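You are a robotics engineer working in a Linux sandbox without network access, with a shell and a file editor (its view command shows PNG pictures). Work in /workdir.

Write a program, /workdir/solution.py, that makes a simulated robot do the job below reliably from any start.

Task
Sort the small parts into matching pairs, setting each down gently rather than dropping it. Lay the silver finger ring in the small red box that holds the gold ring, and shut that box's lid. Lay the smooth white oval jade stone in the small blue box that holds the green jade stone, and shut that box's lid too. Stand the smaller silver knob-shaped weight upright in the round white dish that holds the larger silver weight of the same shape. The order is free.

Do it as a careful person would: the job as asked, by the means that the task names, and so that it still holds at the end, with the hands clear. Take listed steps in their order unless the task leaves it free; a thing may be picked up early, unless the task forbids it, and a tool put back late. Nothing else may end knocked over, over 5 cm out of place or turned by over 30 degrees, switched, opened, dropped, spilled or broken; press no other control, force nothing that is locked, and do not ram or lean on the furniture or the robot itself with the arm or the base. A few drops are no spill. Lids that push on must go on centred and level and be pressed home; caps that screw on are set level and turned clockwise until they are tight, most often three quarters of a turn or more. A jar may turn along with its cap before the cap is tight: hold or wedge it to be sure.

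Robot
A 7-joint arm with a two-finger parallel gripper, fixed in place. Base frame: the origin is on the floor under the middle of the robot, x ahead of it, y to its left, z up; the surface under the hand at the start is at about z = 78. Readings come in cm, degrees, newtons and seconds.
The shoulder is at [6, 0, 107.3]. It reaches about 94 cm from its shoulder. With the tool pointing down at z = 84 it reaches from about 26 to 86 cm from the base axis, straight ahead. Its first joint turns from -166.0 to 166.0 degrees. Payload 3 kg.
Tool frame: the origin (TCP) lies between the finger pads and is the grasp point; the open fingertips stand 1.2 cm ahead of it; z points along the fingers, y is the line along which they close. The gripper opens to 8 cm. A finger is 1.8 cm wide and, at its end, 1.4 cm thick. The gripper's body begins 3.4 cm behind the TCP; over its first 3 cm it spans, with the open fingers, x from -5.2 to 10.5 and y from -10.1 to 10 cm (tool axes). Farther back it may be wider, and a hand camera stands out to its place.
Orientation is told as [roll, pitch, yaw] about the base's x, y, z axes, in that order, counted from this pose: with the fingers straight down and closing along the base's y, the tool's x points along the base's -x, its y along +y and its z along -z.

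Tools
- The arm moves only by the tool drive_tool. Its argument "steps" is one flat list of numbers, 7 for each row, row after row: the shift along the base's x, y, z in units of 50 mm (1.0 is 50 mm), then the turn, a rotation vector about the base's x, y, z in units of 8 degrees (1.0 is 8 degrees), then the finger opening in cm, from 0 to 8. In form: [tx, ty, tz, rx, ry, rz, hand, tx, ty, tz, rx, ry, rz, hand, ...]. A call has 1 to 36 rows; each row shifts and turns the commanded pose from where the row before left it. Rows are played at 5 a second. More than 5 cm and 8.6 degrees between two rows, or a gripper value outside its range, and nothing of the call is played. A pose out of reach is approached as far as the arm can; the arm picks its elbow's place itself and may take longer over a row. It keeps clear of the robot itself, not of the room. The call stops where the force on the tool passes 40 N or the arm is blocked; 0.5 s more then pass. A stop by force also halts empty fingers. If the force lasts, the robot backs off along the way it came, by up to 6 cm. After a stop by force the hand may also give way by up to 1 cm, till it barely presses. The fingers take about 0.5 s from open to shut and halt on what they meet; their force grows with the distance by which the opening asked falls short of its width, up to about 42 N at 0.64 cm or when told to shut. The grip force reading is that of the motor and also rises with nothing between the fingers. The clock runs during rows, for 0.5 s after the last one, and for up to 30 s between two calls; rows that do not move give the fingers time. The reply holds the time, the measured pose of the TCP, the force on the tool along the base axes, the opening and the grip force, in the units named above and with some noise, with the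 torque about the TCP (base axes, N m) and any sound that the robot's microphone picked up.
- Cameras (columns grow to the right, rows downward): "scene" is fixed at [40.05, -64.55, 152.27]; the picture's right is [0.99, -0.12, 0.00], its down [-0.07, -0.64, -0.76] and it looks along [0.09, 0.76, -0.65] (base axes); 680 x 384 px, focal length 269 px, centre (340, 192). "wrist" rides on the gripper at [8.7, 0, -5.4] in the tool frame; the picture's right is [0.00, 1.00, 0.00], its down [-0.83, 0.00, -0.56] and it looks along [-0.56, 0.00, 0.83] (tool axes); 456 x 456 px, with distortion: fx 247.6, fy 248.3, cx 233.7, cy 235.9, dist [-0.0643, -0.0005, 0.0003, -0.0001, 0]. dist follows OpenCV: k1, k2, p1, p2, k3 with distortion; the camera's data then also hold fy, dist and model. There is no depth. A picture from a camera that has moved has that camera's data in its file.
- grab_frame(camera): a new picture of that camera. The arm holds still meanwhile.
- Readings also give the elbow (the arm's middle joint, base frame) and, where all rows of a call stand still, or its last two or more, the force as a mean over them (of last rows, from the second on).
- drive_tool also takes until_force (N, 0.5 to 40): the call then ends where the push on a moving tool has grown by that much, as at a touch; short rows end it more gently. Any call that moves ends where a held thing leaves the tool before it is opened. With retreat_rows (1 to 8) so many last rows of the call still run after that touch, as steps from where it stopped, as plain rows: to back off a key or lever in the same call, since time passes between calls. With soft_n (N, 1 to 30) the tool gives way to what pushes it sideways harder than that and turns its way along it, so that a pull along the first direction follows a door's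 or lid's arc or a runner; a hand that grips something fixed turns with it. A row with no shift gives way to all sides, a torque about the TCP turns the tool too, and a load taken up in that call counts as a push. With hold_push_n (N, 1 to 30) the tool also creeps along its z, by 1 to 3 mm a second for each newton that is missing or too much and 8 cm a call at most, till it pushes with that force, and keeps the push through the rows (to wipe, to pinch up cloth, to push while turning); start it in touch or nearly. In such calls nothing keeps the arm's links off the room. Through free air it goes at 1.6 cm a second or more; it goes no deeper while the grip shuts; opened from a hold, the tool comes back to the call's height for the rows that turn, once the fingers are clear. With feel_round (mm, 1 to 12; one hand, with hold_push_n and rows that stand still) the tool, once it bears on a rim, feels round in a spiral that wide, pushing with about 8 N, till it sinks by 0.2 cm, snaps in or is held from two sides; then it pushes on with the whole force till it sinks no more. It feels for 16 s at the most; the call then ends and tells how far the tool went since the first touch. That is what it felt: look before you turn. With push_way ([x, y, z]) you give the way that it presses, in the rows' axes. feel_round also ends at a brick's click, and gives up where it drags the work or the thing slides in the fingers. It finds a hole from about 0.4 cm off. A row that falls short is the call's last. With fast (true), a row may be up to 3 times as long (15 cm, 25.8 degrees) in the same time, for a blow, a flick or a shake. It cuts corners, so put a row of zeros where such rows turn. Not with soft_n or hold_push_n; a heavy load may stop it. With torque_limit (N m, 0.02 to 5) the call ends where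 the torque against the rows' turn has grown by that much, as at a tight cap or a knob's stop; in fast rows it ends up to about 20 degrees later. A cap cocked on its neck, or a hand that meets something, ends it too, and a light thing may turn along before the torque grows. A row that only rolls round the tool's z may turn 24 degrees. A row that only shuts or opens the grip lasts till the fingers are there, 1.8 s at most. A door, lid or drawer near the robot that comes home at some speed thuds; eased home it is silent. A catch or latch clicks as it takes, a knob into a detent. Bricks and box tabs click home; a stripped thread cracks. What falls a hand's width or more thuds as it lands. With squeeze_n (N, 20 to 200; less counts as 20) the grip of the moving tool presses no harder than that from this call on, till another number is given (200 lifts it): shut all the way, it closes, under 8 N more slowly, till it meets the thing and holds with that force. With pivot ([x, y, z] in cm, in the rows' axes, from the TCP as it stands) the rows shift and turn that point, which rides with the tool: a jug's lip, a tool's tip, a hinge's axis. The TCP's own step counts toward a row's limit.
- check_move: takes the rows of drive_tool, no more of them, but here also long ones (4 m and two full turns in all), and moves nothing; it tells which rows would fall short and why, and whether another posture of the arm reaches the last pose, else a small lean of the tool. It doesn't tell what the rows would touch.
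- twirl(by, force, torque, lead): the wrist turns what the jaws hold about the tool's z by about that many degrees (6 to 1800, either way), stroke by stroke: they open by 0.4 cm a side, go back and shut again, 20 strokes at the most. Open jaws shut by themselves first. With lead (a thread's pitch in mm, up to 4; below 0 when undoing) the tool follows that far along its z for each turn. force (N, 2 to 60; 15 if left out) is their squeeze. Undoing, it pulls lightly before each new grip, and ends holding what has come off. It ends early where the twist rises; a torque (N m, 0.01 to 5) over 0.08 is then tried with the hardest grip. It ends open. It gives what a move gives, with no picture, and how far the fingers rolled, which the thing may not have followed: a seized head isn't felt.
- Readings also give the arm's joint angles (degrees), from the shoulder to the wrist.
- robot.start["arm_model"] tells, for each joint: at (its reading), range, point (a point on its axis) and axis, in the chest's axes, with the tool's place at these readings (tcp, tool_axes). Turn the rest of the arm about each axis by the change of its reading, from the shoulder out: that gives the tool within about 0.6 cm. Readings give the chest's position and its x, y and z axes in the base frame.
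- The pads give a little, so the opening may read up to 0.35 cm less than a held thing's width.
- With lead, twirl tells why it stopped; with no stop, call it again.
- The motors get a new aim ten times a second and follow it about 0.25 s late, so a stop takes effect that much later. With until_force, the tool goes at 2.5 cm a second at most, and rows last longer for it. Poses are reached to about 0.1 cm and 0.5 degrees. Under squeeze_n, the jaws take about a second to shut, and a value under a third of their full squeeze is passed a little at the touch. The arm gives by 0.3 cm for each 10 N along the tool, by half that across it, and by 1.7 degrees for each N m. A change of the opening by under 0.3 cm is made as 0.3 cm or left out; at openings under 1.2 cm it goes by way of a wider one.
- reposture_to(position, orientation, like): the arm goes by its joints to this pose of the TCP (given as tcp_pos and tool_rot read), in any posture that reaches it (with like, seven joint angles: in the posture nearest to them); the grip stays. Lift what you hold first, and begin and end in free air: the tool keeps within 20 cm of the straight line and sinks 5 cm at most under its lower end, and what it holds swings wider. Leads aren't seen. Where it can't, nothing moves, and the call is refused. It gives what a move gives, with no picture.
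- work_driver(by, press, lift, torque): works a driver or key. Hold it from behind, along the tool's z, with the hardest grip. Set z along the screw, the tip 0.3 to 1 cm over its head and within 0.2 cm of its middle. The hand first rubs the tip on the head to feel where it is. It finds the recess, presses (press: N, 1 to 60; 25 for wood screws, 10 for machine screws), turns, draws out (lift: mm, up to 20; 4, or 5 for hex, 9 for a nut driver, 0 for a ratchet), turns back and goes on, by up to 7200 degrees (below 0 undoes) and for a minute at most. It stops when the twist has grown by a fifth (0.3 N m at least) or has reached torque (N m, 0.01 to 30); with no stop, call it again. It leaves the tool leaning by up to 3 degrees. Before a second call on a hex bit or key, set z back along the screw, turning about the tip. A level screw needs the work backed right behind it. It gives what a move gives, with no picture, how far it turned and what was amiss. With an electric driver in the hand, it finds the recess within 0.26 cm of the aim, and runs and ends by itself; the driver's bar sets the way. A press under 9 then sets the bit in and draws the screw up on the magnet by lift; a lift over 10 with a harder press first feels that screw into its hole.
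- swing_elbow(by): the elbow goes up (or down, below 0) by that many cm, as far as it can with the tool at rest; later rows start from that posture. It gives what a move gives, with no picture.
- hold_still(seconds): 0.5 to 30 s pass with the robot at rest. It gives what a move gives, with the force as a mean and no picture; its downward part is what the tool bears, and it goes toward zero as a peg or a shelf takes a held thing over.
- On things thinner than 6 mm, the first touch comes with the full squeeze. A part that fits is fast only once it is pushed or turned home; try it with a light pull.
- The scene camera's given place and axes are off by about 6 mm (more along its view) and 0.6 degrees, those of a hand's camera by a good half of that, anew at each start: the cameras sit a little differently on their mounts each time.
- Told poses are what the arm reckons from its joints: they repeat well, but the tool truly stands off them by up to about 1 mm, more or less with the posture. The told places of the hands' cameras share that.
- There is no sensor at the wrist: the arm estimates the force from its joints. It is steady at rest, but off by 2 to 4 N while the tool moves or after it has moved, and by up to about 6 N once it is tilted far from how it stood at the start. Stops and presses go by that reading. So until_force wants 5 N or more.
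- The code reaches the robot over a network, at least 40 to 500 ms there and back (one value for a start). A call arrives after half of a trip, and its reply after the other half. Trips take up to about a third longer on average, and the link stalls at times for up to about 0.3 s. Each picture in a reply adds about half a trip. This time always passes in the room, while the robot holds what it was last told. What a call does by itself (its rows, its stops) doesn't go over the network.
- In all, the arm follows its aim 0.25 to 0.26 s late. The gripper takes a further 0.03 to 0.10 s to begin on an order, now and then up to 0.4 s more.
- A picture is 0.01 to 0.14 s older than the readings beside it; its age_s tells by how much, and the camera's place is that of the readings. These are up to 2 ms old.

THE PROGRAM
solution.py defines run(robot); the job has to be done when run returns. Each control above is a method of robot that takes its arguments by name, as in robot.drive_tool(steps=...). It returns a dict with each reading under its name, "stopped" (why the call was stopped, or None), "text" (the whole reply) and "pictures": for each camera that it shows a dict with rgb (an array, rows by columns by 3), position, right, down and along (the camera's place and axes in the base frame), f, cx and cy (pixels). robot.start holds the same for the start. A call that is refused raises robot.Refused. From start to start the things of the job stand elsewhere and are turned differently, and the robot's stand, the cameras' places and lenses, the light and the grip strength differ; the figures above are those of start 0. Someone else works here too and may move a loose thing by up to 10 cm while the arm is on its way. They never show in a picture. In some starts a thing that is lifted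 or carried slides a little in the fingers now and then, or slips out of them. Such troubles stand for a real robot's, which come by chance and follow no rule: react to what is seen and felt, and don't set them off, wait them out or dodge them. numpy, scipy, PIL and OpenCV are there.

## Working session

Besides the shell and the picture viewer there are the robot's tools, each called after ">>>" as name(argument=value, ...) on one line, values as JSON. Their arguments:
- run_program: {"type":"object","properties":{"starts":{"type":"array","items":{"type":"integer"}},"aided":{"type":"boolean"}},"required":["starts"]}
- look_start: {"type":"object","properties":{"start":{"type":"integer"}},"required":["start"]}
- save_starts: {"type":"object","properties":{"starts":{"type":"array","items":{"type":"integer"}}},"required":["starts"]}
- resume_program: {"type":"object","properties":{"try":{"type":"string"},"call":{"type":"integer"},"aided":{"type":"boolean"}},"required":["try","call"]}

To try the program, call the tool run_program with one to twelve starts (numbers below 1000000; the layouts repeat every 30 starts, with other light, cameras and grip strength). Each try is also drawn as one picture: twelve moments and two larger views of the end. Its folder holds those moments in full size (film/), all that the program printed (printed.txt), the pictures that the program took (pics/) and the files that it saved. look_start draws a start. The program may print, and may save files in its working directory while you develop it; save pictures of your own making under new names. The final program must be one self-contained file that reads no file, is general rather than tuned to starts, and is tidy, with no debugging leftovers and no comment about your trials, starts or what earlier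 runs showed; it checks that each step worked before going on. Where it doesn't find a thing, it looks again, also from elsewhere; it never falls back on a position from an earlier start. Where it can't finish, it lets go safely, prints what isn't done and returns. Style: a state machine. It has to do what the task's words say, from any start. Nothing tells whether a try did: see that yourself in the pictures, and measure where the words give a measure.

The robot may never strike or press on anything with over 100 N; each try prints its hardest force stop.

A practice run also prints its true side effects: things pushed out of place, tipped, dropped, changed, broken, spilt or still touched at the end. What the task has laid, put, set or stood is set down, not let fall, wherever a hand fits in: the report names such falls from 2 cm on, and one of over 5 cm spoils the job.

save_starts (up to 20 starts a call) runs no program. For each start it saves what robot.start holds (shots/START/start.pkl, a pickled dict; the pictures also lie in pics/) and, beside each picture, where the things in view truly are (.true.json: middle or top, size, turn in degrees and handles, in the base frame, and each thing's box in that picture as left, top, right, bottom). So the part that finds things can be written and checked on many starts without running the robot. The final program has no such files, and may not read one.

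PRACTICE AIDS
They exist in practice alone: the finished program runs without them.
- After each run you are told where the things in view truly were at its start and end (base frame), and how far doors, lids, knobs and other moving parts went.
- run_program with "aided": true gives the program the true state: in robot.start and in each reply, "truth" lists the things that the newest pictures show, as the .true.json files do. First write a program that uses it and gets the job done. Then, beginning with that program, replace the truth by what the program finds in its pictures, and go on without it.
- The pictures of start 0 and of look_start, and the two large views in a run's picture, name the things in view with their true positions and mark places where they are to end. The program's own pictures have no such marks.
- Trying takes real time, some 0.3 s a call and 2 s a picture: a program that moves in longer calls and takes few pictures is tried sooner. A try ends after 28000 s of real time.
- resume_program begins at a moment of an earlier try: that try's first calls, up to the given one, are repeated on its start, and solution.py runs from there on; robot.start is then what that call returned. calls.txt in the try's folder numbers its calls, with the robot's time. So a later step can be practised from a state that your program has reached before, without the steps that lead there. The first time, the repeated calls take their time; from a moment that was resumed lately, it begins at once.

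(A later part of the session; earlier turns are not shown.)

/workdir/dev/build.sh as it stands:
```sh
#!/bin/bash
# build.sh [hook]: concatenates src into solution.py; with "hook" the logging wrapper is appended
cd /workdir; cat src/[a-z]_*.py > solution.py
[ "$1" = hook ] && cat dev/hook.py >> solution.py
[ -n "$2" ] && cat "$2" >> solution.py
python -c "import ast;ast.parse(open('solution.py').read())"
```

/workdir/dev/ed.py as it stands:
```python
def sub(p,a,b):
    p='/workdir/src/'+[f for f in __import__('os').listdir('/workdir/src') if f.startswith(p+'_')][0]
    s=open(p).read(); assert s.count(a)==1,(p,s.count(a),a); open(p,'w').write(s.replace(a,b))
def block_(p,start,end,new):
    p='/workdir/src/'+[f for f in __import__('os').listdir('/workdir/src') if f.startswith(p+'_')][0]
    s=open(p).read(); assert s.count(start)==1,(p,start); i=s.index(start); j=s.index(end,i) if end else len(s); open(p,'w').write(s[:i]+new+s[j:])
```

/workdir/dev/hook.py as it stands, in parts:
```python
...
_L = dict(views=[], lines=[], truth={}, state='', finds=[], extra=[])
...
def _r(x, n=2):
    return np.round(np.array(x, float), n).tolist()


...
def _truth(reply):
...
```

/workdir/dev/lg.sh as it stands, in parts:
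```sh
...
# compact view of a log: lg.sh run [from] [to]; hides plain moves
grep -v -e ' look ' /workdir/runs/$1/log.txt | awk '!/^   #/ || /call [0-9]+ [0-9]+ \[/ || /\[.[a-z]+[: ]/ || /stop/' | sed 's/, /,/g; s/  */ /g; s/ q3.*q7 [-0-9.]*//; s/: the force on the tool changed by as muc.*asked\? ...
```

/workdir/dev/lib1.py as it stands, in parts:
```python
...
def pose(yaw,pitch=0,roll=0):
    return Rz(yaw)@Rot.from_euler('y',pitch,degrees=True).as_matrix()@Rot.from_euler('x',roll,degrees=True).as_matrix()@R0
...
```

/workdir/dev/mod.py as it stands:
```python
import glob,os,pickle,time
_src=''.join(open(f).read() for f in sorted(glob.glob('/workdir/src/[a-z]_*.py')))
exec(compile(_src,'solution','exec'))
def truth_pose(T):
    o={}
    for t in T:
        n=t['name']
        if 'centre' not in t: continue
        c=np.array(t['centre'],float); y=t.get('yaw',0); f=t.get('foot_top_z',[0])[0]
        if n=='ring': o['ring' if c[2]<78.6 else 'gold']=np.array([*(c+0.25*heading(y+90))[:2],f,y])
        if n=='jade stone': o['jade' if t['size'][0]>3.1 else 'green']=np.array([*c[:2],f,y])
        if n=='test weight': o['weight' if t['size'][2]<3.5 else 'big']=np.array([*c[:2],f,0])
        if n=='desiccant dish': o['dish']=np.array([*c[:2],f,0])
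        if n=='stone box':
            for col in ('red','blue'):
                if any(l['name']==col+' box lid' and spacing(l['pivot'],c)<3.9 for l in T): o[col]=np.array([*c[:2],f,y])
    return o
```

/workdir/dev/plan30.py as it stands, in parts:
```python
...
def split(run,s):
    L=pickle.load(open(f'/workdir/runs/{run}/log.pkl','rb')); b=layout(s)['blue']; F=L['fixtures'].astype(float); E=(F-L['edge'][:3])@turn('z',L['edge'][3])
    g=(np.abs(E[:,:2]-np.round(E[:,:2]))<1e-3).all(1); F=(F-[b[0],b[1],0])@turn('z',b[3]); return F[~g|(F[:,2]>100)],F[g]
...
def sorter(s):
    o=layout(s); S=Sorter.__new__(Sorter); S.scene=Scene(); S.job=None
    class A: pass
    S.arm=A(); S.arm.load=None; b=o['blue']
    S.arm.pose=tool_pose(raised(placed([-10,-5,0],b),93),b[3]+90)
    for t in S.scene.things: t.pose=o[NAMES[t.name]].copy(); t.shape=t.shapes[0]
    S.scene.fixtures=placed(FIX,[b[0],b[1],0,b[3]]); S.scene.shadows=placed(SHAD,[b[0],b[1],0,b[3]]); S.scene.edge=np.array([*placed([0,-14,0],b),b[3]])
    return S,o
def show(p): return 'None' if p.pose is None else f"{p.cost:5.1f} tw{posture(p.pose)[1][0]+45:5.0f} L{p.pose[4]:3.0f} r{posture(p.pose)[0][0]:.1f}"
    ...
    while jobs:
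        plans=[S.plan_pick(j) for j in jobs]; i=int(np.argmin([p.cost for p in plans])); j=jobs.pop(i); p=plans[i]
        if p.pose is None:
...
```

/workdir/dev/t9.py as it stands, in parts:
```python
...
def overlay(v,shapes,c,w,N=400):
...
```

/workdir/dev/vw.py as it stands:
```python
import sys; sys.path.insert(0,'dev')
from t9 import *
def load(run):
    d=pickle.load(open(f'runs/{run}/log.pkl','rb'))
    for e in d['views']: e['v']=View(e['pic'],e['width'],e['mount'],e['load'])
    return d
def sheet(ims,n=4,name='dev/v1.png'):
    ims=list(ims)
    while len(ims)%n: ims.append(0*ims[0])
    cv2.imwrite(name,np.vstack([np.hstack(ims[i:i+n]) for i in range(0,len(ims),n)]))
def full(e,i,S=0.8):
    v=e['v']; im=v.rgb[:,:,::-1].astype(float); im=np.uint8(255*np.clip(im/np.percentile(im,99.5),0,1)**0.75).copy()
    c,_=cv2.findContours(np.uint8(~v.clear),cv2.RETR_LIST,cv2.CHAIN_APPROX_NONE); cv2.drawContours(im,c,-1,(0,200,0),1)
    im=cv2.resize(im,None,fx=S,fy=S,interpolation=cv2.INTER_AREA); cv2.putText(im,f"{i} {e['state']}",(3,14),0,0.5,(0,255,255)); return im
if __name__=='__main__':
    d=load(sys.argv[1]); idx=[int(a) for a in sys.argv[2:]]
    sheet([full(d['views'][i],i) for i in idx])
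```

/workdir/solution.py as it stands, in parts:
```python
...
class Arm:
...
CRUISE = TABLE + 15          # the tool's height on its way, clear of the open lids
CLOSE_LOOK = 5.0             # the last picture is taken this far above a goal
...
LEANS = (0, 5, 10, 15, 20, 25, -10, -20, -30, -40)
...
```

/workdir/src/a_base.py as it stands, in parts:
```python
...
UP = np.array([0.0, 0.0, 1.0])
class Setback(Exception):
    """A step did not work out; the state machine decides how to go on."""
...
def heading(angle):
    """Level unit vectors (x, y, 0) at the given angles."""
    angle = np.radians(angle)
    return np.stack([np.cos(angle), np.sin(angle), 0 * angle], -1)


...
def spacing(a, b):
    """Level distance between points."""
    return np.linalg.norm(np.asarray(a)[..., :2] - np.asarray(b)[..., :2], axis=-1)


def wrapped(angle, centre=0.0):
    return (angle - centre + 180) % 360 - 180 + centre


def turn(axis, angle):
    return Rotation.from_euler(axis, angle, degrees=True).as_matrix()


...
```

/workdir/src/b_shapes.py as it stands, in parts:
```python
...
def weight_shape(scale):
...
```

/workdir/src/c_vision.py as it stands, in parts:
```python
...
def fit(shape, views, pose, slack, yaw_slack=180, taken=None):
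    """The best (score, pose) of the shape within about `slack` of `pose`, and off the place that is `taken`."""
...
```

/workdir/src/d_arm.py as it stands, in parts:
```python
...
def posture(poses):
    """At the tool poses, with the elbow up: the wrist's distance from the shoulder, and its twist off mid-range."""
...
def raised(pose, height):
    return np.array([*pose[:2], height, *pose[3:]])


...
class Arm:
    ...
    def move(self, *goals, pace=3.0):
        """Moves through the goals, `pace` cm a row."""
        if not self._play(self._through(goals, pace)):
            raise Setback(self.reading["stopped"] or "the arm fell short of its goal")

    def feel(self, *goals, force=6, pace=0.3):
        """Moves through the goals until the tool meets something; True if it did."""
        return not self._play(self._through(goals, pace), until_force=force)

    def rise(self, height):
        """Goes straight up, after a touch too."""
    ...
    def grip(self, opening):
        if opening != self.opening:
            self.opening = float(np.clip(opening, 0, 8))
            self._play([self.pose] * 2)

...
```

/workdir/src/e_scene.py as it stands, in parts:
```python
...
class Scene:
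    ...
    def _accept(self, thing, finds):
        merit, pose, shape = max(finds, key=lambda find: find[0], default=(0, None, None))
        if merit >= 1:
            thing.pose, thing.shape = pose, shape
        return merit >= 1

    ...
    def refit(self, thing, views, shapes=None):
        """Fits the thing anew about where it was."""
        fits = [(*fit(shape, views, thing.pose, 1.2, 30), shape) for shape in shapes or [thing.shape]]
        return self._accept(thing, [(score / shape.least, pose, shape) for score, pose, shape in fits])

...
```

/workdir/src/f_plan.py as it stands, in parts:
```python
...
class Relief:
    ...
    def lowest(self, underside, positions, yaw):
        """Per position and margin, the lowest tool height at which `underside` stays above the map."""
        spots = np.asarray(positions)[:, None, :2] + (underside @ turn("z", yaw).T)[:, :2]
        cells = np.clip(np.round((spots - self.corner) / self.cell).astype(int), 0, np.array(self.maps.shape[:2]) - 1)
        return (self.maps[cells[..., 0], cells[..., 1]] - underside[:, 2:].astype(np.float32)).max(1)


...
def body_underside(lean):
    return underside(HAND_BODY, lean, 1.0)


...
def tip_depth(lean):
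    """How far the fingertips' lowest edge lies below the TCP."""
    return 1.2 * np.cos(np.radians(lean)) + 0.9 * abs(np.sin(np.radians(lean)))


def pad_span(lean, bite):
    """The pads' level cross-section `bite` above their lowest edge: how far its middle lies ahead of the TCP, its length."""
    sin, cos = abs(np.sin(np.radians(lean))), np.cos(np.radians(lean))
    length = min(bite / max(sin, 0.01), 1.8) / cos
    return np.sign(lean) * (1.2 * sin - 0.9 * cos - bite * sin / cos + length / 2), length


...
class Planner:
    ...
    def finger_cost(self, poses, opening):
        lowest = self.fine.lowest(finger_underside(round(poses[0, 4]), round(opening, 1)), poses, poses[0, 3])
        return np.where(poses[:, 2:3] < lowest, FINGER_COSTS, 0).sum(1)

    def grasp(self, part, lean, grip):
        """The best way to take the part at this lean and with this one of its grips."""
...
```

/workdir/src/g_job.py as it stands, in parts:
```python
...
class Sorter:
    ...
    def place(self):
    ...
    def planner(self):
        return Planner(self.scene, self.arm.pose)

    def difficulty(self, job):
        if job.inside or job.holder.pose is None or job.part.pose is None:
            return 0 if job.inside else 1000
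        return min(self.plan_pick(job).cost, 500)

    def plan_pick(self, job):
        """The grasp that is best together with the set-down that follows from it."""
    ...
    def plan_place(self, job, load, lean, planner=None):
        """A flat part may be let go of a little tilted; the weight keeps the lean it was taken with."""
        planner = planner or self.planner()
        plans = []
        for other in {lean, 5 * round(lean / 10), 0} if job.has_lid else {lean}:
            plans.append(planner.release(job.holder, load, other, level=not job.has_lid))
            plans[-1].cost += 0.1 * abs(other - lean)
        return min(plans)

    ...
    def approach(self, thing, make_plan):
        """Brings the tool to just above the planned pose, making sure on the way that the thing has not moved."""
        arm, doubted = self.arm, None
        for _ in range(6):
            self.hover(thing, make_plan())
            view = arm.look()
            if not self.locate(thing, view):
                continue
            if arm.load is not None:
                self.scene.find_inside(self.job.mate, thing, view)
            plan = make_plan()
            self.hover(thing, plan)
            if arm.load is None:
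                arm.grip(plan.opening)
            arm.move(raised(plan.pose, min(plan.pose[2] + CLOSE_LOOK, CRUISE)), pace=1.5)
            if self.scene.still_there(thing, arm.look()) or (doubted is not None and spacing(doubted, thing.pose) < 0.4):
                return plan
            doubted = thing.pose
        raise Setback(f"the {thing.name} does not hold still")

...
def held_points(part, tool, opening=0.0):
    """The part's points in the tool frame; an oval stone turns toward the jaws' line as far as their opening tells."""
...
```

```bash
cd /workdir && python - <<'E'
exec(open('dev/ed.py').read())
sub('g','''        if job.inside or job.holder.pose is None or job.part.pose is None:
            return 0 if job.inside else 1000
        return min(self.plan_pick(job).cost, 500)
''','''        if job.inside or job.holder.pose is None or job.part.pose is None:
            return 0 if job.inside else 1000
        return min(self.plan_pick(job).cost, 500) + (0 if job.has_lid else 12)
''')
sub('g','''{lean, 5 * round(lean / 10), 0} if job.has_lid else {lean}:''','''{lean, 5 * round(lean / 10), 5} if job.has_lid else {lean, lean + int(np.sign(lean)) * 5}:''')
E
sed -i 's/i=int(np.argmin(\[p.cost for p in plans\]))/i=int(np.argmin([p.cost+12*(not j.has_lid) for p,j in zip(plans,jobs)]))/' dev/plan30.py
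cat > dev/t26.py <<'E'
import sys
exec(open('/workdir/dev/plan30.py').read().split("if __name__")[0])
s=int(sys.argv[1]); k=int(sys.argv[2]); S,o=sorter(s); j=S.scene.pairings[k]
for i in sys.argv[3:]:
    q=S.scene.pairings[int(i)]; q.holder.shape=q.holder.shapes[1]; q.part.pose=None
P=S.planner()
for g in j.part.shape.grips:
  for l in LEANS:
    p=P.grasp(j.part,l,g)
    if p.pose is None: continue
    low=P.coarse.lowest(body_underside(l),p.pose[None],p.pose[3])[0]
    r=S.plan_place(j,held_points(j.part,p.pose),l,P)
    print(show(p),'yaw',p.pose[3].round(),'z',p.pose[2].round(2),'o',p.opening,'head',(p.pose[2]-low).round(1),'fing',P.finger_cost(p.pose[None],p.opening),'| place',show(r))
E
python dev/t26.py 0 0 1; python dev/t26.py 11 0
```

```text
 14.8 tw   51 L 25 r70.6 yaw 108.0 z 79.95 o 3.0 head [ 1.   1.   0.5 -0.1 -0.1] fing [5.5] | place   6.6 tw   72 L 25 r57.6
  7.2 tw -107 L-30 r71.1 yaw -57.0 z 79.97 o 2.7 head [ 2.   2.   2.   2.  -0.3] fing [1.] | place   6.6 tw   40 L  5 r60.6
  8.0 tw -100 L-35 r70.6 yaw -57.0 z 79.98 o 2.7 head [ 1.4  1.4  1.4  1.  -0.6] fing [1.] | place   7.0 tw   40 L  5 r60.5
  9.5 tw  -94 L-40 r70.4 yaw -57.0 z 79.98 o 2.7 head [ 0.8  0.8  0.8  0.5 -1. ] fing [1.] | place   7.6 tw   40 L  5 r60.3
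  8.2 tw   57 L  0 r70.1 yaw 133.0 z 79.68 o 2.5 head [ 3.6  3.6  2.8 -3.5 -4.8] fing [5.5] | place   7.4 tw   40 L  5 r54.0
 10.8 tw   61 L  5 r69.1 yaw 133.0 z 79.75 o 2.5 head [ 3.6  2.5 -0.5 -4.3 -5.7] fing [5.5] | place   6.9 tw   40 L  5 r54.0
 11.0 tw   66 L 10 r68.2 yaw 133.0 z 79.82 o 2.7 head [ 3.   1.3 -2.5 -5.  -6.7] fing [5.5] | place   6.9 tw   47 L 10 r52.6
 14.0 tw   71 L 15 r67.6 yaw 133.0 z 79.87 o 2.5 head [ 0.5 -0.9 -5.  -5.8 -7.7] fing [5.5] | place   7.3 tw   57 L 15 r51.7
 12.1 tw -114 L-10 r68.2 yaw -47.0 z 79.82 o 2.5 head [ 3.5  1.3 -0.2 -0.2 -5.5] fing [5.5] | place   8.8 tw   40 L  5 r54.2
  9.8 tw -120 L-15 r67.0 yaw -57.0 z 79.87 o 2.7 head [ 3.2  1.6  0.5 -1.8 -6. ] fing [2.5] | place   6.7 tw   40 L  5 r54.0
 17.1 tw -119 L-20 r65.8 yaw -62.0 z 79.92 o 2.8 head [ 1.3 -0.2 -1.6 -3.5 -6.6] fing [5.5] | place   6.7 tw   40 L  5 r54.0
```

```bash
cd /workdir && python - <<'E'
exec(open('dev/ed.py').read())
sub('g','''            arm.move(raised(plan.pose, min(plan.pose[2] + CLOSE_LOOK, CRUISE)), pace=1.5)
''','''            if arm.feel(raised(plan.pose, min(plan.pose[2] + CLOSE_LOOK, CRUISE)), force=8, pace=0.5):
                raise Setback(f"the hand met something above the {thing.name}")
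''')
E
grep -B1 -e 'find small weight' -e 'still small' runs/018_start17/log.txt | grep -v '^--' | cut -c1-100 | paste - - | sed 's/  */ /g' | cut -c1-140; cat dev/t22.py
```

```text
 #61 look 23	 find small weight OK 0.35 tilt 0 [45.82, 49.53, 78.2, 0.0] next 0.07 err [0.02, 0.03, 0.2, 0.0]
 find small weight OK 0.36 tilt 0 [45.81, 49.51, 78.0, 0.0] next - err [0.01, 0.01, 0.0, 0.0]	 #63 look 24
 find small weight NO 0.19 tilt 0 [45.84, 49.47, 78.0, 0.0] next - err [0.04, -0.03, 0.0, 0.0]	 #65 look 25
 find small weight OK 0.33 tilt 0 [45.8, 49.53, 78.2, 0.0] next 0.08 err [-0.0, 0.03, 0.2, 0.0]	 find small weight OK 0.33 tilt 0 [45.77, 49
 #67 look 26	 find small weight NO 0.17 tilt 0 [45.8, 49.48, 78.0, 0.0] next - err [-0.0, -0.02, 0.0, 0.0]
 #69 look 27	 find small weight OK 0.33 tilt 0 [45.83, 49.55, 78.2, 0.0] next 0.07 err [0.03, 0.05, 0.2, 0.0]
 find small weight OK 0.33 tilt 0 [45.78, 49.57, 78.0, 0.0] next - err [-0.02, 0.07, 0.0, 0.0]	 #71 look 28
 find small weight NO 0.19 tilt 0 [45.78, 49.49, 78.0, 0.0] next - err [-0.02, -0.01, 0.0, 0.0]	 #73 look 29
 find small weight OK 0.38 tilt 0 [45.84, 49.56, 78.2, 0.0] next 0.07 err [0.04, 0.06, 0.2, 0.0]	 find small weight OK 0.38 tilt 0 [45.79, 4
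 #75 look 30	 find small weight OK 0.22 tilt 0 [45.84, 49.5, 78.0, 0.0] next - err [0.04, -0.0, 0.0, 0.0]
 #79 look 31	 still small weight True 0.37 [-0.1, 0.06]
 find white dish OK 0.65 tilt 0 [55.03, 54.05, 78.0, 0.0] next - err [0.03, 0.05, 0.0, 0.0]	 find small weight OK 0.31 tilt 0 [56.26, 54.36,
import sys; sys.path.insert(0,'dev')
from vw import *
d=load(sys.argv[1]); ims=[]
for a in sys.argv[2:]:
    i,k,w=a.split(':'); e=d['views'][int(i)]; p=e['truth'][k]
    im=overlay(e['v'],[],p[:3]+UP,float(w),360); cv2.putText(im,f'{i} {k}',(3,14),0,0.5,(0,255,255)); ims.append(im)
sheet(ims)
```

```bash
cd /workdir && cat > dev/t27.py <<'E'
import sys; sys.path.insert(0,'dev')
from vw import *
d=load(sys.argv[1]); ims=[]; sh=weight_shape(1.0)
for a in sys.argv[2:]:
    e=d['views'][int(a)]; p=e['truth']['weight']; v=e['v']
    s,q=fit(sh,[v],p,0.5,0)
    im=overlay(v,[],p[:3]+1.6*UP,2.6,300); cv2.putText(im,f'{a} {s:.2f}',(3,14),0,0.5,(0,255,255)); ims.append(im)
    ims.append(overlay(v,[(sh,q)],p[:3]+1.6*UP,2.6,300))
sheet(ims)
E
sed -n 1,40p dev/t9.py; python dev/t27.py 018_start17 24 25 30 31
```

```text
import sys; sys.path.insert(0,'dev')
from mod import *
SH={'red':box_shape('red',105),'blue':box_shape('blue',105),'dish':dish_shape(),'ring':ring_shape('silver','sapphire'),'weight':weight_shape(1),'jade':jade_shape((3.2,1.9,1.1),'white',0.02),'green':jade_shape((3,2.2,1),'green',0.15),'gold':ring_shape('gold','green'),'big':weight_shape(1.24)}
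SH['green'].ground='blue'; SH['gold'].ground='red'; SH['big'].ground='any'
def overlay(v,shapes,c,w,N=400):
    uv=v.project(np.asarray(c,float)); h=max(np.linalg.norm(v.project(c+w*e)-uv) for e in np.eye(3)); S=N/2/h
    M=np.array([[S,0,N/2-S*uv[0]],[0,S,N/2-S*uv[1]]]); im=cv2.warpAffine(v.rgb[:,:,::-1],M,(N,N),flags=cv2.INTER_CUBIC)
    im=np.uint8(255*np.clip(im/max(np.percentile(im,99),1),0,1)**0.7)
    for sh,p in shapes:
        for so,*_ in sh.solids:
            hull=cv2.convexHull(v.project(placed(so,p)))[:,0]*S+M[:,2]
            cv2.polylines(im,[np.int32(hull*16)],True,(0,255,255),1,cv2.LINE_AA,4)
    return im
if __name__=='__main__':
  ims=[]
  for s,L in ((1,(('box',0,'blue',8),('box',1,'red',8),('box_low',0,'green',4),('box_low',1,'gold',3),('ring_low',0,'ring',2),('weight_low',0,'weight',2.7),('dish_low',0,'dish',6),('jade_low',0,'jade',2.5))),(17,(('front',4,'blue',8),('dish_low',0,'big',3.3),('dish_low',0,'weight',2.7),('top',1,'dish',6)))):
    log,T=pickle.load(open(f'runs/009_start{s}/log.pkl','rb')); tp=truth_pose(T); m=np.load(f'dev/mount009_{s}.npy')
    for nm,i,k,w in L:
        v=[View(p,8,m) for n,p,r in log if n==nm][i]; c=tp[k][:3]+SH[k].level*UP*0.7
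        if k in('red','blue'): c=placed([[0,3,4]],tp[k])[0]
        im=overlay(v,[(SH[k],tp[k])],c,w); sc,p=fit(SH[k],[v],tp[k],0.6,15); cv2.putText(im,f'{sc:.2f} {(p-tp[k]).round(2)}',(5,390),0,0.5,(0,255,0)); ims.append(im)
  cv2.imwrite('dev/v1.png',np.vstack([np.hstack(ims[i:i+4]) for i in (0,4,8)]))
```

View /workdir/dev/v1.png

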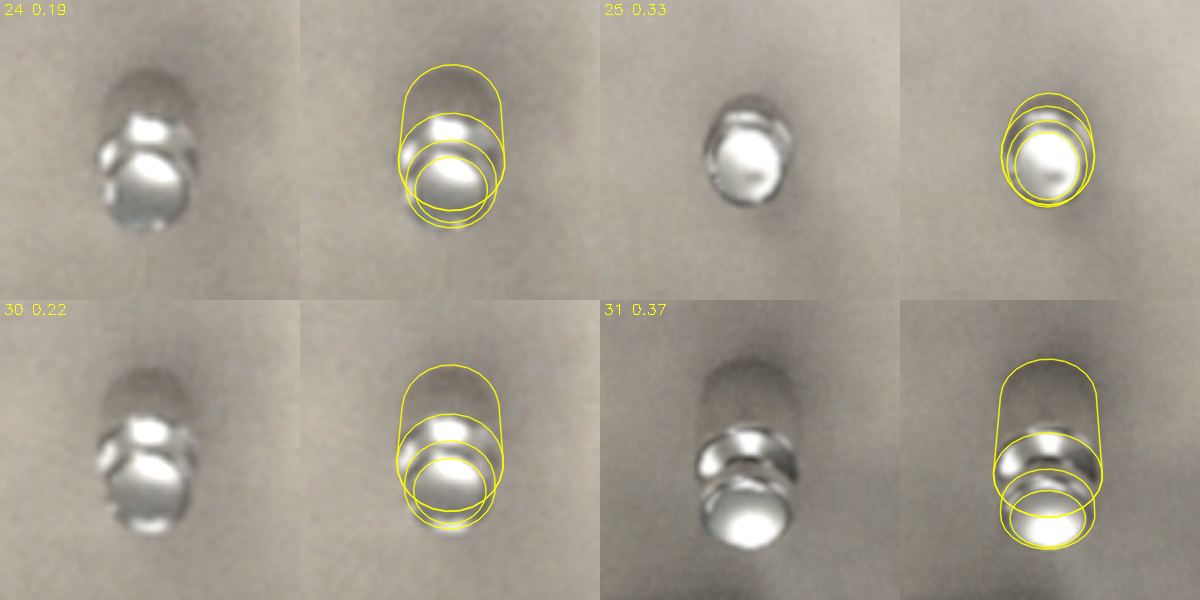

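```bash
cd /workdir && python - <<'E'
exec(open('dev/ed.py').read())
block_('e','    def refit','    def still_there','''    def refit(self, thing, views, shapes=None):
        """Fits the thing anew about where it was; less proof is asked for where it has stayed in place."""
        fits = [(*fit(shape, views, thing.pose, 1.2, 30), shape) for shape in shapes or [thing.shape]]
        return self._accept(thing, [(score / shape.least * (1.5 if spacing(pose, thing.pose) < 0.4 else 1), pose, shape)
                                    for score, pose, shape in fits])

''')
E
dev/build.sh hook
```

```text
(no output)
```

>>> run_program(starts=[30,21,42], aided=true)

```text
start 30: the program ran to its end; ended at 381 s after 149 calls; force stops 0; side effects: none; picture: runs/019_start30/film.png
truly, at the start (base frame, cm): ring middle [35.4, 52.1, 78.4], turned -166.0 degrees; stone box middle [20.8, 65.8, 79.3], turned 60.0 degrees; red box lid middle [16.2, 68.5, 84.5], turned to 105.0 degrees (shut 0.0, open 105.0); stone box middle [47.0, 59.0, 79.3], turned 0.0 degrees; blue box lid middle [47.0, 64.3, 84.5], turned to 105.0 degrees (shut 0.0, open 105.0); test weight middle [57.8, 61.2, 79.6], turned -152.0 degrees; gel dish top [65.0, 59.0, 78.4], turned 0.0 degrees; jade stone middle [46.0, 59.0, 78.9], turned 0.0 degrees; test weight middle [63.5, 59.0, 80.4], turned 0.0 degrees; desiccant dish middle [65.0, 59.0, 80.0], turned 0.0 degrees
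truly, at the end (base frame, cm): stone box middle [20.9, 65.9, 79.3], turned 60.0 degrees; red box lid middle [21.3, 65.6, 81.4], turned to -0.0 degrees (shut 0.0, open 105.0); jade stone middle [29.6, 83.1, 78.9], turned 125.0 degrees; stone box middle [47.0, 59.0, 79.3], turned 0.0 degrees; blue box lid middle [47.0, 64.3, 84.5], turned to 105.0 degrees (shut 0.0, open 105.0); test weight middle [66.6, 59.1, 80.0], turned 103.0 degrees; gel dish top [65.0, 59.0, 78.4], turned 0.0 degrees; citrine stone middle [35.7, 81.2, 79.0], turned -167.0 degrees; amethyst stone middle [36.4, 76.3, 79.1], turned 5.0 degrees; sorting tray middle [38.9, 79.0, 78.6], turned -2.0 degrees; test ticket middle [22.0, 78.5, 78.0], turned 3.0 degrees; ruby stone middle [41.3, 75.9, 79.0], turned 52.0 degrees; quartz stone middle [42.4, 81.0, 79.0], turned -120.0 degrees; crumpled tissue middle [46.7, 89.1, 78.8]; turquoise stone middle [47.8, 76.3, 78.8], turned 99.0 degrees; tare button middle [47.5, 96.5, 82.4], slid to -0.0 (shut 0.0, open 0.2)
truly, parts that move: red box lid turns from 0 (shut) to 105 (open) degrees: 105 at the start, -0 to 105 on the way, -0 at the end; blue box lid turns from 0 (shut) to 105 (open) degrees: 105 at the start, 105 to 105 on the way, 105 at the end; zoom knob turns from 0 (shut) to 180 (open) degrees: 0 at the start, 0 to 0 on the way, 0 at the end; focus knob turns from -90 (shut) to 180 (open) degrees: -0.8 at the start, -0.8 to -0.8 on the way, -0.8 at the end; microscope head slides from -6 (shut) to 12 (open) mm: -0 at the start, -0 to -0 on the way, -0 at the end; microscope lamp switch turns from -12 (shut) to 12 (open) degrees: -12 at the start, -12 to -12 on the way, -12 at the end; cabinet plus button slides from 0 (shut) to 2 (open) mm: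 -0 at the start, -0 to -0 on the way, -0 at the end; cabinet minus button slides from 0 (shut) to 2 (open) mm: -0 at the start, -0 to -0 on the way, -0 at the end
pick: the jaws did not close on the white jade
pick: there is no room for the hand at the white jade
pick: there is no room for the hand at the white jade
pick: there is no room for the hand at the white jade
pick: there is no room for the hand at the white jade
pick: there is no room for the hand at the white jade
Not done: the white jade is not in the blue box.
Not done: the blue box is not shut.

start 21: the program ran to its end; ended at 415 s after 169 calls; force stops 0; side effects: none; picture: runs/019_start21/film.png
truly, at the start (base frame, cm): ring middle [48.9, 48.2, 78.4], turned 145.0 degrees; stone box middle [11.4, 59.3, 79.3], turned 63.0 degrees; red box lid middle [6.7, 61.7, 84.5], turned to 105.0 degrees (shut 0.0, open 105.0); jade stone middle [30.4, 81.3, 78.9], turned 148.0 degrees; stone box middle [47.0, 59.0, 79.3], turned 0.0 degrees; blue box lid middle [47.0, 64.3, 84.5], turned to 105.0 degrees (shut 0.0, open 105.0); test weight middle [73.7, 57.9, 79.6], turned 46.0 degrees; gel dish top [65.0, 59.0, 78.4], turned 0.0 degrees
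truly, at the end (base frame, cm): stone box middle [11.4, 59.3, 79.3], turned 63.0 degrees; red box lid middle [11.9, 59.1, 81.4], turned to 0.0 degrees (shut 0.0, open 105.0); jade stone middle [29.3, 82.6, 78.9], turned 138.0 degrees; stone box middle [47.0, 59.0, 79.3], turned 0.0 degrees; blue box lid middle [47.0, 64.3, 84.5], turned to 105.0 degrees (shut 0.0, open 105.0); test weight middle [65.6, 57.2, 80.0], turned 111.0 degrees; gel dish top [65.0, 59.0, 78.4], turned 0.0 degrees; test weight middle [63.5, 59.0, 80.4], turned 0.0 degrees; desiccant dish middle [65.0, 59.0, 80.0], turned 0.0 degrees; jade stone middle [46.0, 59.0, 78.9], turned 0.0 degrees; diamond tester power button middle [63.0, 75.5, 80.1], slid to -0.0 (shut 0.0, open 0.2); reference mirror middle [55.0, 75.0, 79.0], turned 0.0 degrees; diamond tester middle [68.1, 75.5, 79.0], turned 0.0 degrees; turquoise stone middle [47.9, 76.2, 78.8], turned 100.0 degrees; loupe middle [63.1, 82.3, 78.8], turned 12.0 degrees; ruby stone middle [41.4, 75.7, 79.0], turned 53.0 degrees
truly, parts that move: red box lid turns from 0 (shut) to 105 (open) degrees: 105 at the start, 0 to 105 on the way, 0 at the end; blue box lid turns from 0 (shut) to 105 (open) degrees: 105 at the start, 105 to 105 on the way, 105 at the end; microscope lamp switch turns from -12 (shut) to 12 (open) degrees: -12 at the start, -12 to -12 on the way, -12 at the end; focus knob turns from -90 (shut) to 180 (open) degrees: -0.8 at the start, -0.8 to -0.8 on the way, -0.8 at the end; cabinet plus button slides from 0 (shut) to 2 (open) mm: -0 at the start, -0 to -0 on the way, -0 at the end; cabinet minus button slides from 0 (shut) to 2 (open) mm: -0 at the start, -0 to -0 on the way, -0 at the end; cabinet drying button slides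 from 0 (shut) to 2 (open) mm: -0 at the start, -0 to -0 on the way, -0 at the end; diamond tester power button slides from 0 (shut) to 2 (open) mm: -0 at the start, -0 to -0 on the way, -0 at the end
pick: the jaws did not close on the white jade
pick: there is no room for the hand at the white jade
pick: there is no room for the hand at the white jade
pick: there is no room for the hand at the white jade
pick: there is no room for the hand at the white jade
pick: there is no room for the hand at the white jade
Not done: the white jade is not in the blue box.
Not done: the blue box is not shut.

start 42: the program ran to its end; ended at 481 s after 180 calls; force stops 0; side effects: none; picture: runs/019_start42/film.png
truly, at the start (base frame, cm): ring middle [60.2, 23.3, 78.4], turned -133.0 degrees; stone box middle [36.9, 39.7, 79.3], turned -174.0 degrees; red box lid middle [37.5, 34.5, 84.5], turned to 105.0 degrees (shut 0.0, open 105.0); jade stone middle [68.4, 39.6, 78.9], turned 103.0 degrees; stone box middle [64.3, 12.0, 79.3], turned -45.0 degrees; blue box lid middle [68.1, 15.8, 84.5], turned to 105.0 degrees (shut 0.0, open 105.0); test weight middle [57.4, 16.8, 79.6], turned 9.0 degrees; gel dish top [77.1, -0.7, 78.4], turned -45.0 degrees; jade stone middle [63.6, 12.7, 78.9], turned -45.0 degrees; test weight middle [76.0, 0.4, 80.4], turned -45.0 degrees; desiccant dish middle [77.1, -0.7, 80.0], turned -45.0 degrees; ruby stone middle [72.1, 27.7, 79.0], turned 9.0 degrees; amethyst stone middle [68.9, 31.4, 79.1], turned -38.0 degrees; turquoise stone middle [77.2, 23.4, 78.8], turned 56.0 degrees; reference mirror middle [81.3, 17.7, 79.0], turned -45.0 degrees; ring middle [38.1, 40.1, 78.8], turned -174.0 degrees
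truly, at the end (base frame, cm): stone box middle [37.1, 39.8, 79.3], turned -174.0 degrees; red box lid middle [37.0, 40.3, 81.4], turned to -0.0 degrees (shut 0.0, open 105.0); stone box middle [64.4, 12.1, 79.3], turned -45.0 degrees; blue box lid middle [64.1, 11.7, 81.4], turned to -0.0 degrees (shut 0.0, open 105.0); gel dish top [77.1, -0.7, 78.4], turned -45.0 degrees; microscope lamp switch middle [33.0, 51.1, 81.5], turned to -12.0 degrees (shut -12.0, open 12.0); focus knob middle [30.9, 58.9, 97.7], turned to -0.8 degrees (shut -90.0, open 180.0); zoom knob middle [36.1, 57.2, 111.9], turned to 0.0 degrees (shut 0.0, open 180.0); gem microscope middle [40.2, 66.7, 91.1], turned -45.0 degrees; microscope head middle [34.7, 64.5, 112.2], slid to -0.0 (shut -0.6, open 1.2); test ticket middle [60.5, 43.5, 78.0], turned -42.0 degrees; sorting tray middle [72.5, 31.5, 78.6], turned -45.0 degrees; paper cup middle [59.7, 65.9, 81.5], turned -45.0 degrees
truly, parts that move: red box lid turns from 0 (shut) to 105 (open) degrees: 105 at the start, -0 to 105 on the way, -0 at the end; blue box lid turns from 0 (shut) to 105 (open) degrees: 105 at the start, -0 to 105 on the way, -0 at the end; zoom knob turns from 0 (shut) to 180 (open) degrees: 0 at the start, 0 to 0 on the way, 0 at the end; focus knob turns from -90 (shut) to 180 (open) degrees: -0.8 at the start, -0.8 to -0.8 on the way, -0.8 at the end; microscope lamp switch turns from -12 (shut) to 12 (open) degrees: -12 at the start, -12 to -12 on the way, -12 at the end; microscope head slides from -6 (shut) to 12 (open) mm: -0 at the start, -0 to -0 on the way, -0 at the end; cabinet plus button slides from 0 (shut) to 2 (open) mm: -0 at the start, -0 to -0 on the way, -0 at the end; cabinet minus button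 slides from 0 (shut) to 2 (open) mm: -0 at the start, -0 to -0 on the way, -0 at the end
place: stopped in row 6: the held thing left the tool; the commanded pose is now the measured one
```

```bash
cd /workdir && for r in 019_start30 019_start21; do grep -m1 -A22 '== pick white jade' runs/$r/log.txt | cut -c1-170 | sed 's/, /,/g;s/  */ /g' | tail -13; done; echo; grep -B14 -A45 'SETBACK' runs/019_start42/log.txt | cut -c1-200| sed 's/, /,/g;s/  */ /g; s/ q3.*q7 [-0-9.]*//'
```

```text
 #93 t240 call 1 [30.6,81.16,92.95] [0.3,30.1,-59.5] F [0.7,-3.9,0.4] w 7.99 0.1 q3 -22.3 q7 107.3 
 #94 t244 call 2 [30.58,81.16,93.04] [0.3,30.1,-59.4] F [0.7,-3.4,-0.1] w 2.67 0.0 q3 -22.2 q7 107.2 
 #95 t248 call 17 8 [30.58,81.14,84.95] [0.3,30.1,-59.4] F [1.1,-2.3,-0.1] w 2.67 0.1 q3 -19.1 q7 104.4 
 #96 look 27
 still white jade True 0.76 [0.0,0.01]
 #97 t250 call 4 [30.6,81.14,81.89] [0.3,30.1,-59.4] F [2.3,-2.8,0.4] w 2.67 0.0 q3 -17.9 q7 104.0 
 #98 t254 call 18 6 [30.54,81.22,79.82] [0.6,30.2,-59.3] F [2.6,-3.2,0.9] w 2.67 0.1 q3 -17.1 q7 104.0 stopped in row 17: the force on the tool changed by as much
 #99 t255 call 1 [30.7,81.07,79.85] [-0.7,29.7,-59.9] F [1.9,-1.2,0.8] w 2.67 0.1 q3 -17.3 q7 105.2 
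 #100 t256 call 2 [30.63,81.0,79.92] [-0.5,29.9,-59.9] F [1.9,-2.3,0.6] w 0.03 0.1 q3 -17.2 q7 104.8 
 #101 t258 call 2 [30.64,81.02,79.86] [-0.5,29.9,-59.9] F [1.7,-1.7,-0.2] w 2.74 0.1 q3 -17.2 q7 104.8 
!! SETBACK pick the jaws did not close on the white jade
== recover white jade cpu 92
 #102 t259 call 3 [30.65,81.05,81.85] [-0.6,29.9,-59.9] F [0.3,-2.2,0.8] w 2.74 0.0 q3 -17.4 q7 104.9 
 #109 look 27
 find white jade OK 1.12 tilt 0 [30.37,81.37,78.4,-30.94] next - err [-0.03,0.07,0.0,1.06]
 plan 15.3 [30.51,81.16,79.97,-55.94,-30.0] 2.7
 #110 t274 call 1 [30.53,81.08,92.94] [0.3,29.9,-55.9] F [-0.5,-1.1,-2.6] w 8.0 0.0 q3 -11.4 q7 107.1 
 #111 t277 call 2 [30.55,81.08,92.97] [0.3,29.9,-55.9] F [-0.4,-1.0,-2.8] w 2.7 0.0 q3 -11.4 q7 107.1 
 #112 t281 call 17 8 [30.52,81.11,84.97] [0.3,29.9,-55.9] F [0.1,-0.4,-1.6] w 2.7 0.0 q3 -9.1 q7 104.6 
 #113 look 28
 still white jade True 0.73 [0.0,-0.01]
 #114 t283 call 4 [30.58,81.14,81.82] [0.3,29.9,-55.9] F [-0.8,0.7,-1.5] w 2.7 0.0 q3 -8.3 q7 104.1 
 #115 t287 call 18 6 [30.49,81.16,80.03] [0.3,29.9,-55.9] F [-1.7,-1.4,0.9] w 2.68 0.0 q3 -7.9 q7 104.2 stopped in row 14: the force on the tool changed by as muc
 #116 t288 call 1 [30.53,81.14,80.1] [0.0,30.4,-56.0] F [-0.1,-0.7,-2.5] w 2.7 0.0 q3 -7.5 q7 103.9 
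 #117 t290 call 2 [30.52,81.13,80.27] [-0.3,30.3,-55.9] F [-0.1,-0.7,-0.9] w 0.0 5.7 q3 -7.5 q7 104.2 stopped in row 1: the held thing left the tool; the command
 #118 t291 call 2 [30.52,81.14,80.27] [-0.3,30.3,-55.9] F [-0.1,-0.5,-0.8] w 2.7 0.1 q3 -7.6 q7 104.2 

 #117 t351 call 2 [60.32,23.21,93.03] [-0.1,-4.8,-52.9] F [-1.0,-0.5,1.0] w 4.02 0.1 
 #118 t356 call 18 8 [60.3,23.19,84.37] [-0.1,-4.8,-52.9] F [-1.7,-0.3,3.3] w 4.02 0.1 
 #119 look 35
 still silver ring True 0.4 [-0.02,0.05]
 #120 t358 call 4 [60.31,23.23,81.14] [-0.2,-5.3,-52.9] F [-0.4,-0.3,3.7] w 4.02 0.0 
 #121 t362 call 18 6 [60.3,23.28,79.27] [-0.2,-5.3,-52.9] F [-0.1,-0.4,3.2] w 4.0 0.1 stopped in row 18: the force on the tool changed by as much 
 #122 t363 call 1 [60.3,23.13,79.33] [0.0,-4.8,-52.9] F [-0.4,-0.2,1.0] w 4.02 0.0 
 #123 t365 call 2 [60.29,23.14,79.34] [0.0,-4.8,-52.9] F [-0.4,-0.1,1.2] w 2.11 19.4 
 #124 t366 call 3 [60.32,23.12,81.36] [0.0,-4.8,-52.9] F [-0.8,1.2,-0.1] w 2.11 19.4 
 #125 t368 call 6 [60.28,23.11,92.9] [-0.1,-4.8,-52.9] F [-1.2,0.1,0.6] w 2.11 19.0 
== place silver ring cpu 168
 plan 16.11 [36.77,40.76,80.7,260.62,5.0] 0.0
 #126 t372 call 12 [54.47,27.59,92.97] [0.1,-4.8,25.0] F [0.2,0.7,0.8] w 2.11 19.1 
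 #127 t374 call 12 [51.68,29.61,92.98] [-0.1,-4.9,62.2] F [1.2,-0.7,0.9] w 0.0 19.7 stopped in row 6: the held thing left the tool; the commande ['heard: thud']
!! SETBACK place stopped in row 6: the held thing left the tool; the commanded pose is now the measured one
== recover silver ring cpu 169
 #128 t375 call 1 [51.69,29.6,92.98] [-0.1,-4.9,62.1] F [1.1,-0.5,0.9] w 0.0 20.2 
 #129 t376 call 1 [51.69,29.6,92.98] [-0.1,-4.9,62.1] F [1.0,-0.6,0.8] w 0.0 20.1 
 #130 t378 call 2 [51.69,29.6,92.98] [-0.1,-4.9,62.1] F [1.1,-0.7,0.8] w 7.99 0.0 
 #131 t379 call 2 [54.61,34.47,93.04] [-0.1,0.2,60.2] F [-1.7,-1.5,0.3] w 7.99 0.2 
 #132 look 36
 find silver ring OK 0.58 tilt 0 [58.42,27.29,78.2,-71.25] next 0.12 err [0.35,0.18,0.4,178.75]
 find silver ring OK 0.87 tilt 0 [58.5,27.3,78.0,-70.31] next - err [0.43,0.18,0.2,179.69]
== choose silver ring cpu 170
== pick silver ring cpu 173
 plan 15.11 [58.42,27.28,79.35,11.69,5.0] 4.0
 #133 t388 call 7 [58.4,27.34,93.02] [0.1,-4.9,11.7] F [-1.2,1.2,1.7] w 7.99 0.1 
 #134 look 37
 find silver ring OK 0.83 tilt 0 [58.54,27.3,78.0,-70.31] next - err [0.47,0.19,0.2,179.69]
 plan 15.11 [58.46,27.29,79.35,11.69,5.0] 4.0
 #135 t391 call 1 [58.42,27.24,93.0] [0.0,-4.9,11.9] F [-0.9,1.1,2.2] w 7.99 0.1 
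 #136 t394 call 2 [58.41,27.24,93.01] [0.0,-4.9,11.9] F [-0.9,1.0,2.1] w 4.05 0.0 
 #137 t398 call 18 8 [58.45,27.26,84.39] [0.0,-5.1,11.6] F [-1.3,-0.6,3.3] w 4.05 0.0 
 #138 look 38
 still silver ring True 0.54 [0.08,0.04]
 #139 t400 call 4 [58.46,27.32,81.21] [0.0,-5.1,11.6] F [-1.8,-0.1,2.7] w 4.05 0.1 
 #140 t404 call 18 6 [58.45,27.3,79.24] [0.0,-5.1,11.6] F [-1.3,-0.7,3.6] w 4.05 0.1 stopped in row 16: the force on the tool changed by as much 
 #141 t405 call 1 [58.45,27.31,79.37] [0.0,-5.1,11.6] F [-0.7,-0.8,2.0] w 4.05 0.1 
 #142 t407 call 2 [58.44,27.31,79.35] [0.0,-5.1,11.6] F [-0.7,-0.6,2.2] w 2.11 19.2 
 #143 t408 call 3 [58.43,27.29,81.32] [0.0,-5.1,11.6] F [-0.9,-0.2,0.4] w 2.11 19.1 
 #144 t410 call 6 [58.39,27.27,92.9] [0.0,-5.0,11.6] F [-0.2,-0.4,0.8] w 2.11 19.1 
== place silver ring cpu 178
 plan 12.92 [36.78,40.99,80.73,260.62,5.0] 0.0
 #145 t414 call 12 [51.21,31.86,92.99] [0.0,-5.1,94.6] F [0.5,-0.6,1.4] w 2.11 18.9 
 #146 t417 call 12 [43.97,36.35,92.92] [-0.1,-5.0,177.8] F [-0.2,-0.8,1.4] w 2.11 19.1 
 #147 t418 call 0 [43.99,36.35,92.92] [-0.1,-5.0,177.6] F [-0.1,-0.9,1.6] w 2.11 18.6 
 #148 t421 call 12 [36.8,40.89,92.94] [-0.1,-5.0,-99.5] F [0.1,-1.3,0.6] w 2.11 19.4 
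 #149 look 39
 find red box OK 0.71 tilt 105 [36.89,39.81,78.0,-174.38] next - err [-0.01,0.11,0.0,-0.38]
 find gold ring OK 0.52 tilt 0 [38.06,39.88,78.4,-174.38] next - err [-0.06,0.03,0.0,-0.38]
 plan 14.65 [36.82,40.65,80.73,253.12,5.0] 0.0
 #150 t423 call 2 [36.82,40.64,92.94] [-0.1,-5.0,-106.7] F [-0.1,-0.8,1.0] w 2.11 19.0 
 #151 t427 call 15 8 [36.86,40.7,85.82] [-0.1,-5.0,-106.7] F [-1.2,1.3,1.7] w 2.11 19.5 
 #152 look 40
 still red box True 0.31 [0.02,-0.03]
 #153 t433 call 21 6 [36.88,40.69,80.71] [-0.1,-5.0,-106.7] F [-1.3,-1.2,1.9] w 2.11 18.6 
 #154 t434 call 2 [36.88,40.69,80.72] [-0.1,-5.0,-106.7] F [-1.4,-1.4,1.9] w 2.81 0.1 
 #155 t435 call 3 [36.85,40.65,82.73] [-0.1,-5.0,-106.7] F [-1.1,-1.3,-0.2] w 2.81 0.0 
 #156 t437 call 6 [36.87,40.65,93.0] [-0.1,-5.0,-106.7] F [-3.3,-0.4,0.9] w 2.81 0.0 
== verify silver ring cpu 180
```

```bash
cd /workdir && sed -n 94,100p runs/019_start30/calls.txt | cut -c1-100; cat > dev/x1.py <<'E'


def run(robot):
    arm = Arm(robot); arm.opening = 2.7
    def jade(tag):
        r = robot.grab_frame(camera='wrist'); _truth(r); j = _L['truth']['jade']
        d = (j[:3] - np.array(r['tcp_pos'])) @ turn('z', arm.pose[3])
        t = [t for t in r['truth'] if t['name'] == 'jade stone' and t['size'][0] > 3.1]
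        print(tag, 'w', r['gripper_width'], r['gripper_force'], 'z', r['tcp_pos'][2], 'rel', _r(d), 'skew', round(wrapped(2 * (j[3] - arm.pose[3])) / 2), 'tilt', t and t[0]['tilt'], _r(r['contact_force'], 1))
        return j
    lean = -30
    for stage, opens in enumerate([(2.35, 2.05, 1.9), (0,)]):
        j = jade('start')
        middle, length = pad_span(lean, 0.47)
        yaw = arm.pose[3]
        goal = np.array([*(j[:3] - middle * heading(yaw))[:2], 78.4 + 0.08 + tip_depth(lean), yaw, lean])
        print('middle', middle, length)
        arm.move(raised(goal, goal[2] + 1.8), pace=1.0)
        arm.feel(raised(goal, goal[2] - 0.8), pace=0.15)
        jade('touch')
        arm.move(raised(goal, arm.pose[2] + 0.05))
        jade('up')
        for o in opens:
            arm.grip(o); jade(o)
        if stage == 0:
            arm.grip(2.6); arm.rise(84)
    arm.rise(86); jade('lifted')
E
dev/build.sh hook dev/x1.py
```

```text
94 243.5 s drive_tool
95 247.6 s drive_tool
96 247.8 s grab_frame
97 249.5 s drive_tool
98 253.7 s drive_tool
99 254.7 s drive_tool
100 256.2 s drive_tool
```

>>> resume_program(try="019_start30", call=95, aided=true)

```text
start 30: the program crashed; ended at 248 s after 1 calls; force stops 0; side effects: none; picture: runs/020_start30/film.png
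truly, at the start (base frame, cm): ring middle [35.4, 52.1, 78.4], turned -166.0 degrees; stone box middle [20.8, 65.8, 79.3], turned 60.0 degrees; red box lid middle [16.2, 68.5, 84.5], turned to 105.0 degrees (shut 0.0, open 105.0); stone box middle [47.0, 59.0, 79.3], turned 0.0 degrees; blue box lid middle [47.0, 64.3, 84.5], turned to 105.0 degrees (shut 0.0, open 105.0); test weight middle [57.8, 61.2, 79.6], turned -152.0 degrees; gel dish top [65.0, 59.0, 78.4], turned 0.0 degrees; jade stone middle [46.0, 59.0, 78.9], turned 0.0 degrees; test weight middle [63.5, 59.0, 80.4], turned 0.0 degrees; desiccant dish middle [65.0, 59.0, 80.0], turned 0.0 degrees
truly, at the end (base frame, cm): stone box middle [20.8, 65.8, 79.3], turned 60.0 degrees; red box lid middle [21.3, 65.6, 81.4], turned to -0.0 degrees (shut 0.0, open 105.0); jade stone middle [30.4, 81.3, 78.9], turned 148.0 degrees; stone box middle [47.0, 59.0, 79.3], turned 0.0 degrees; blue box lid middle [47.0, 64.3, 84.5], turned to 105.0 degrees (shut 0.0, open 105.0); test weight middle [57.8, 61.2, 79.6], turned -152.0 degrees; gel dish top [65.0, 59.0, 78.4], turned 0.0 degrees; amethyst stone middle [36.5, 75.9, 79.1], turned 7.0 degrees; sorting tray middle [39.0, 78.5, 78.6], turned 0.0 degrees; test ticket middle [22.0, 78.5, 78.0], turned 3.0 degrees; quartz stone middle [42.4, 80.7, 79.0], turned -118.0 degrees; sapphire stone middle [47.5, 81.3, 78.9], turned -71.0 degrees; crumpled tissue middle [46.7, 89.1, 78.8]; reference mirror middle [55.0, 75.0, 79.0], turned 0.0 degrees; balance middle [42.0, 105.0, 81.4], turned 0.0 degrees; balance cover middle [42.0, 107.9, 88.5], turned to -0.0 degrees (shut 0.0, open 105.0)
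truly, parts that move: red box lid turns from 0 (shut) to 105 (open) degrees: 105 at the start, -0 to 105 on the way, -0 at the end; blue box lid turns from 0 (shut) to 105 (open) degrees: 105 at the start, 105 to 105 on the way, 105 at the end; zoom knob turns from 0 (shut) to 180 (open) degrees: 0 at the start, 0 to 0 on the way, 0 at the end; focus knob turns from -90 (shut) to 180 (open) degrees: -0.8 at the start, -0.8 to -0.8 on the way, -0.8 at the end; microscope head slides from -6 (shut) to 12 (open) mm: -0 at the start, -0 to -0 on the way, -0 at the end; diamond tester power button slides from 0 (shut) to 2 (open) mm: -0 at the start, -0 to -0 on the way, -0 at the end; balance cover turns from 0 (shut) to 105 (open) degrees: -0 at the start, -0 to -0 on the way, -0 at the end
Traceback (most recent call last):
  File "solution.py", line 1471, in run
    j = jade('start')
  File "solution.py", line 1465, in jade
    d = (j[:3] - np.array(r['tcp_pos'])) @ turn('z', arm.pose[3])
                          ~^^^^^^^^^^^
KeyError: 'tcp_pos'
```

```bash
cd /workdir && sed -i "s/_truth(r); j = _L\['truth'\]\['jade'\]/_truth(r); j = _L['truth']['jade']; r = {**arm.reading, **r}/" dev/x1.py && dev/build.sh hook dev/x1.py
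```

```text
(no output)
```

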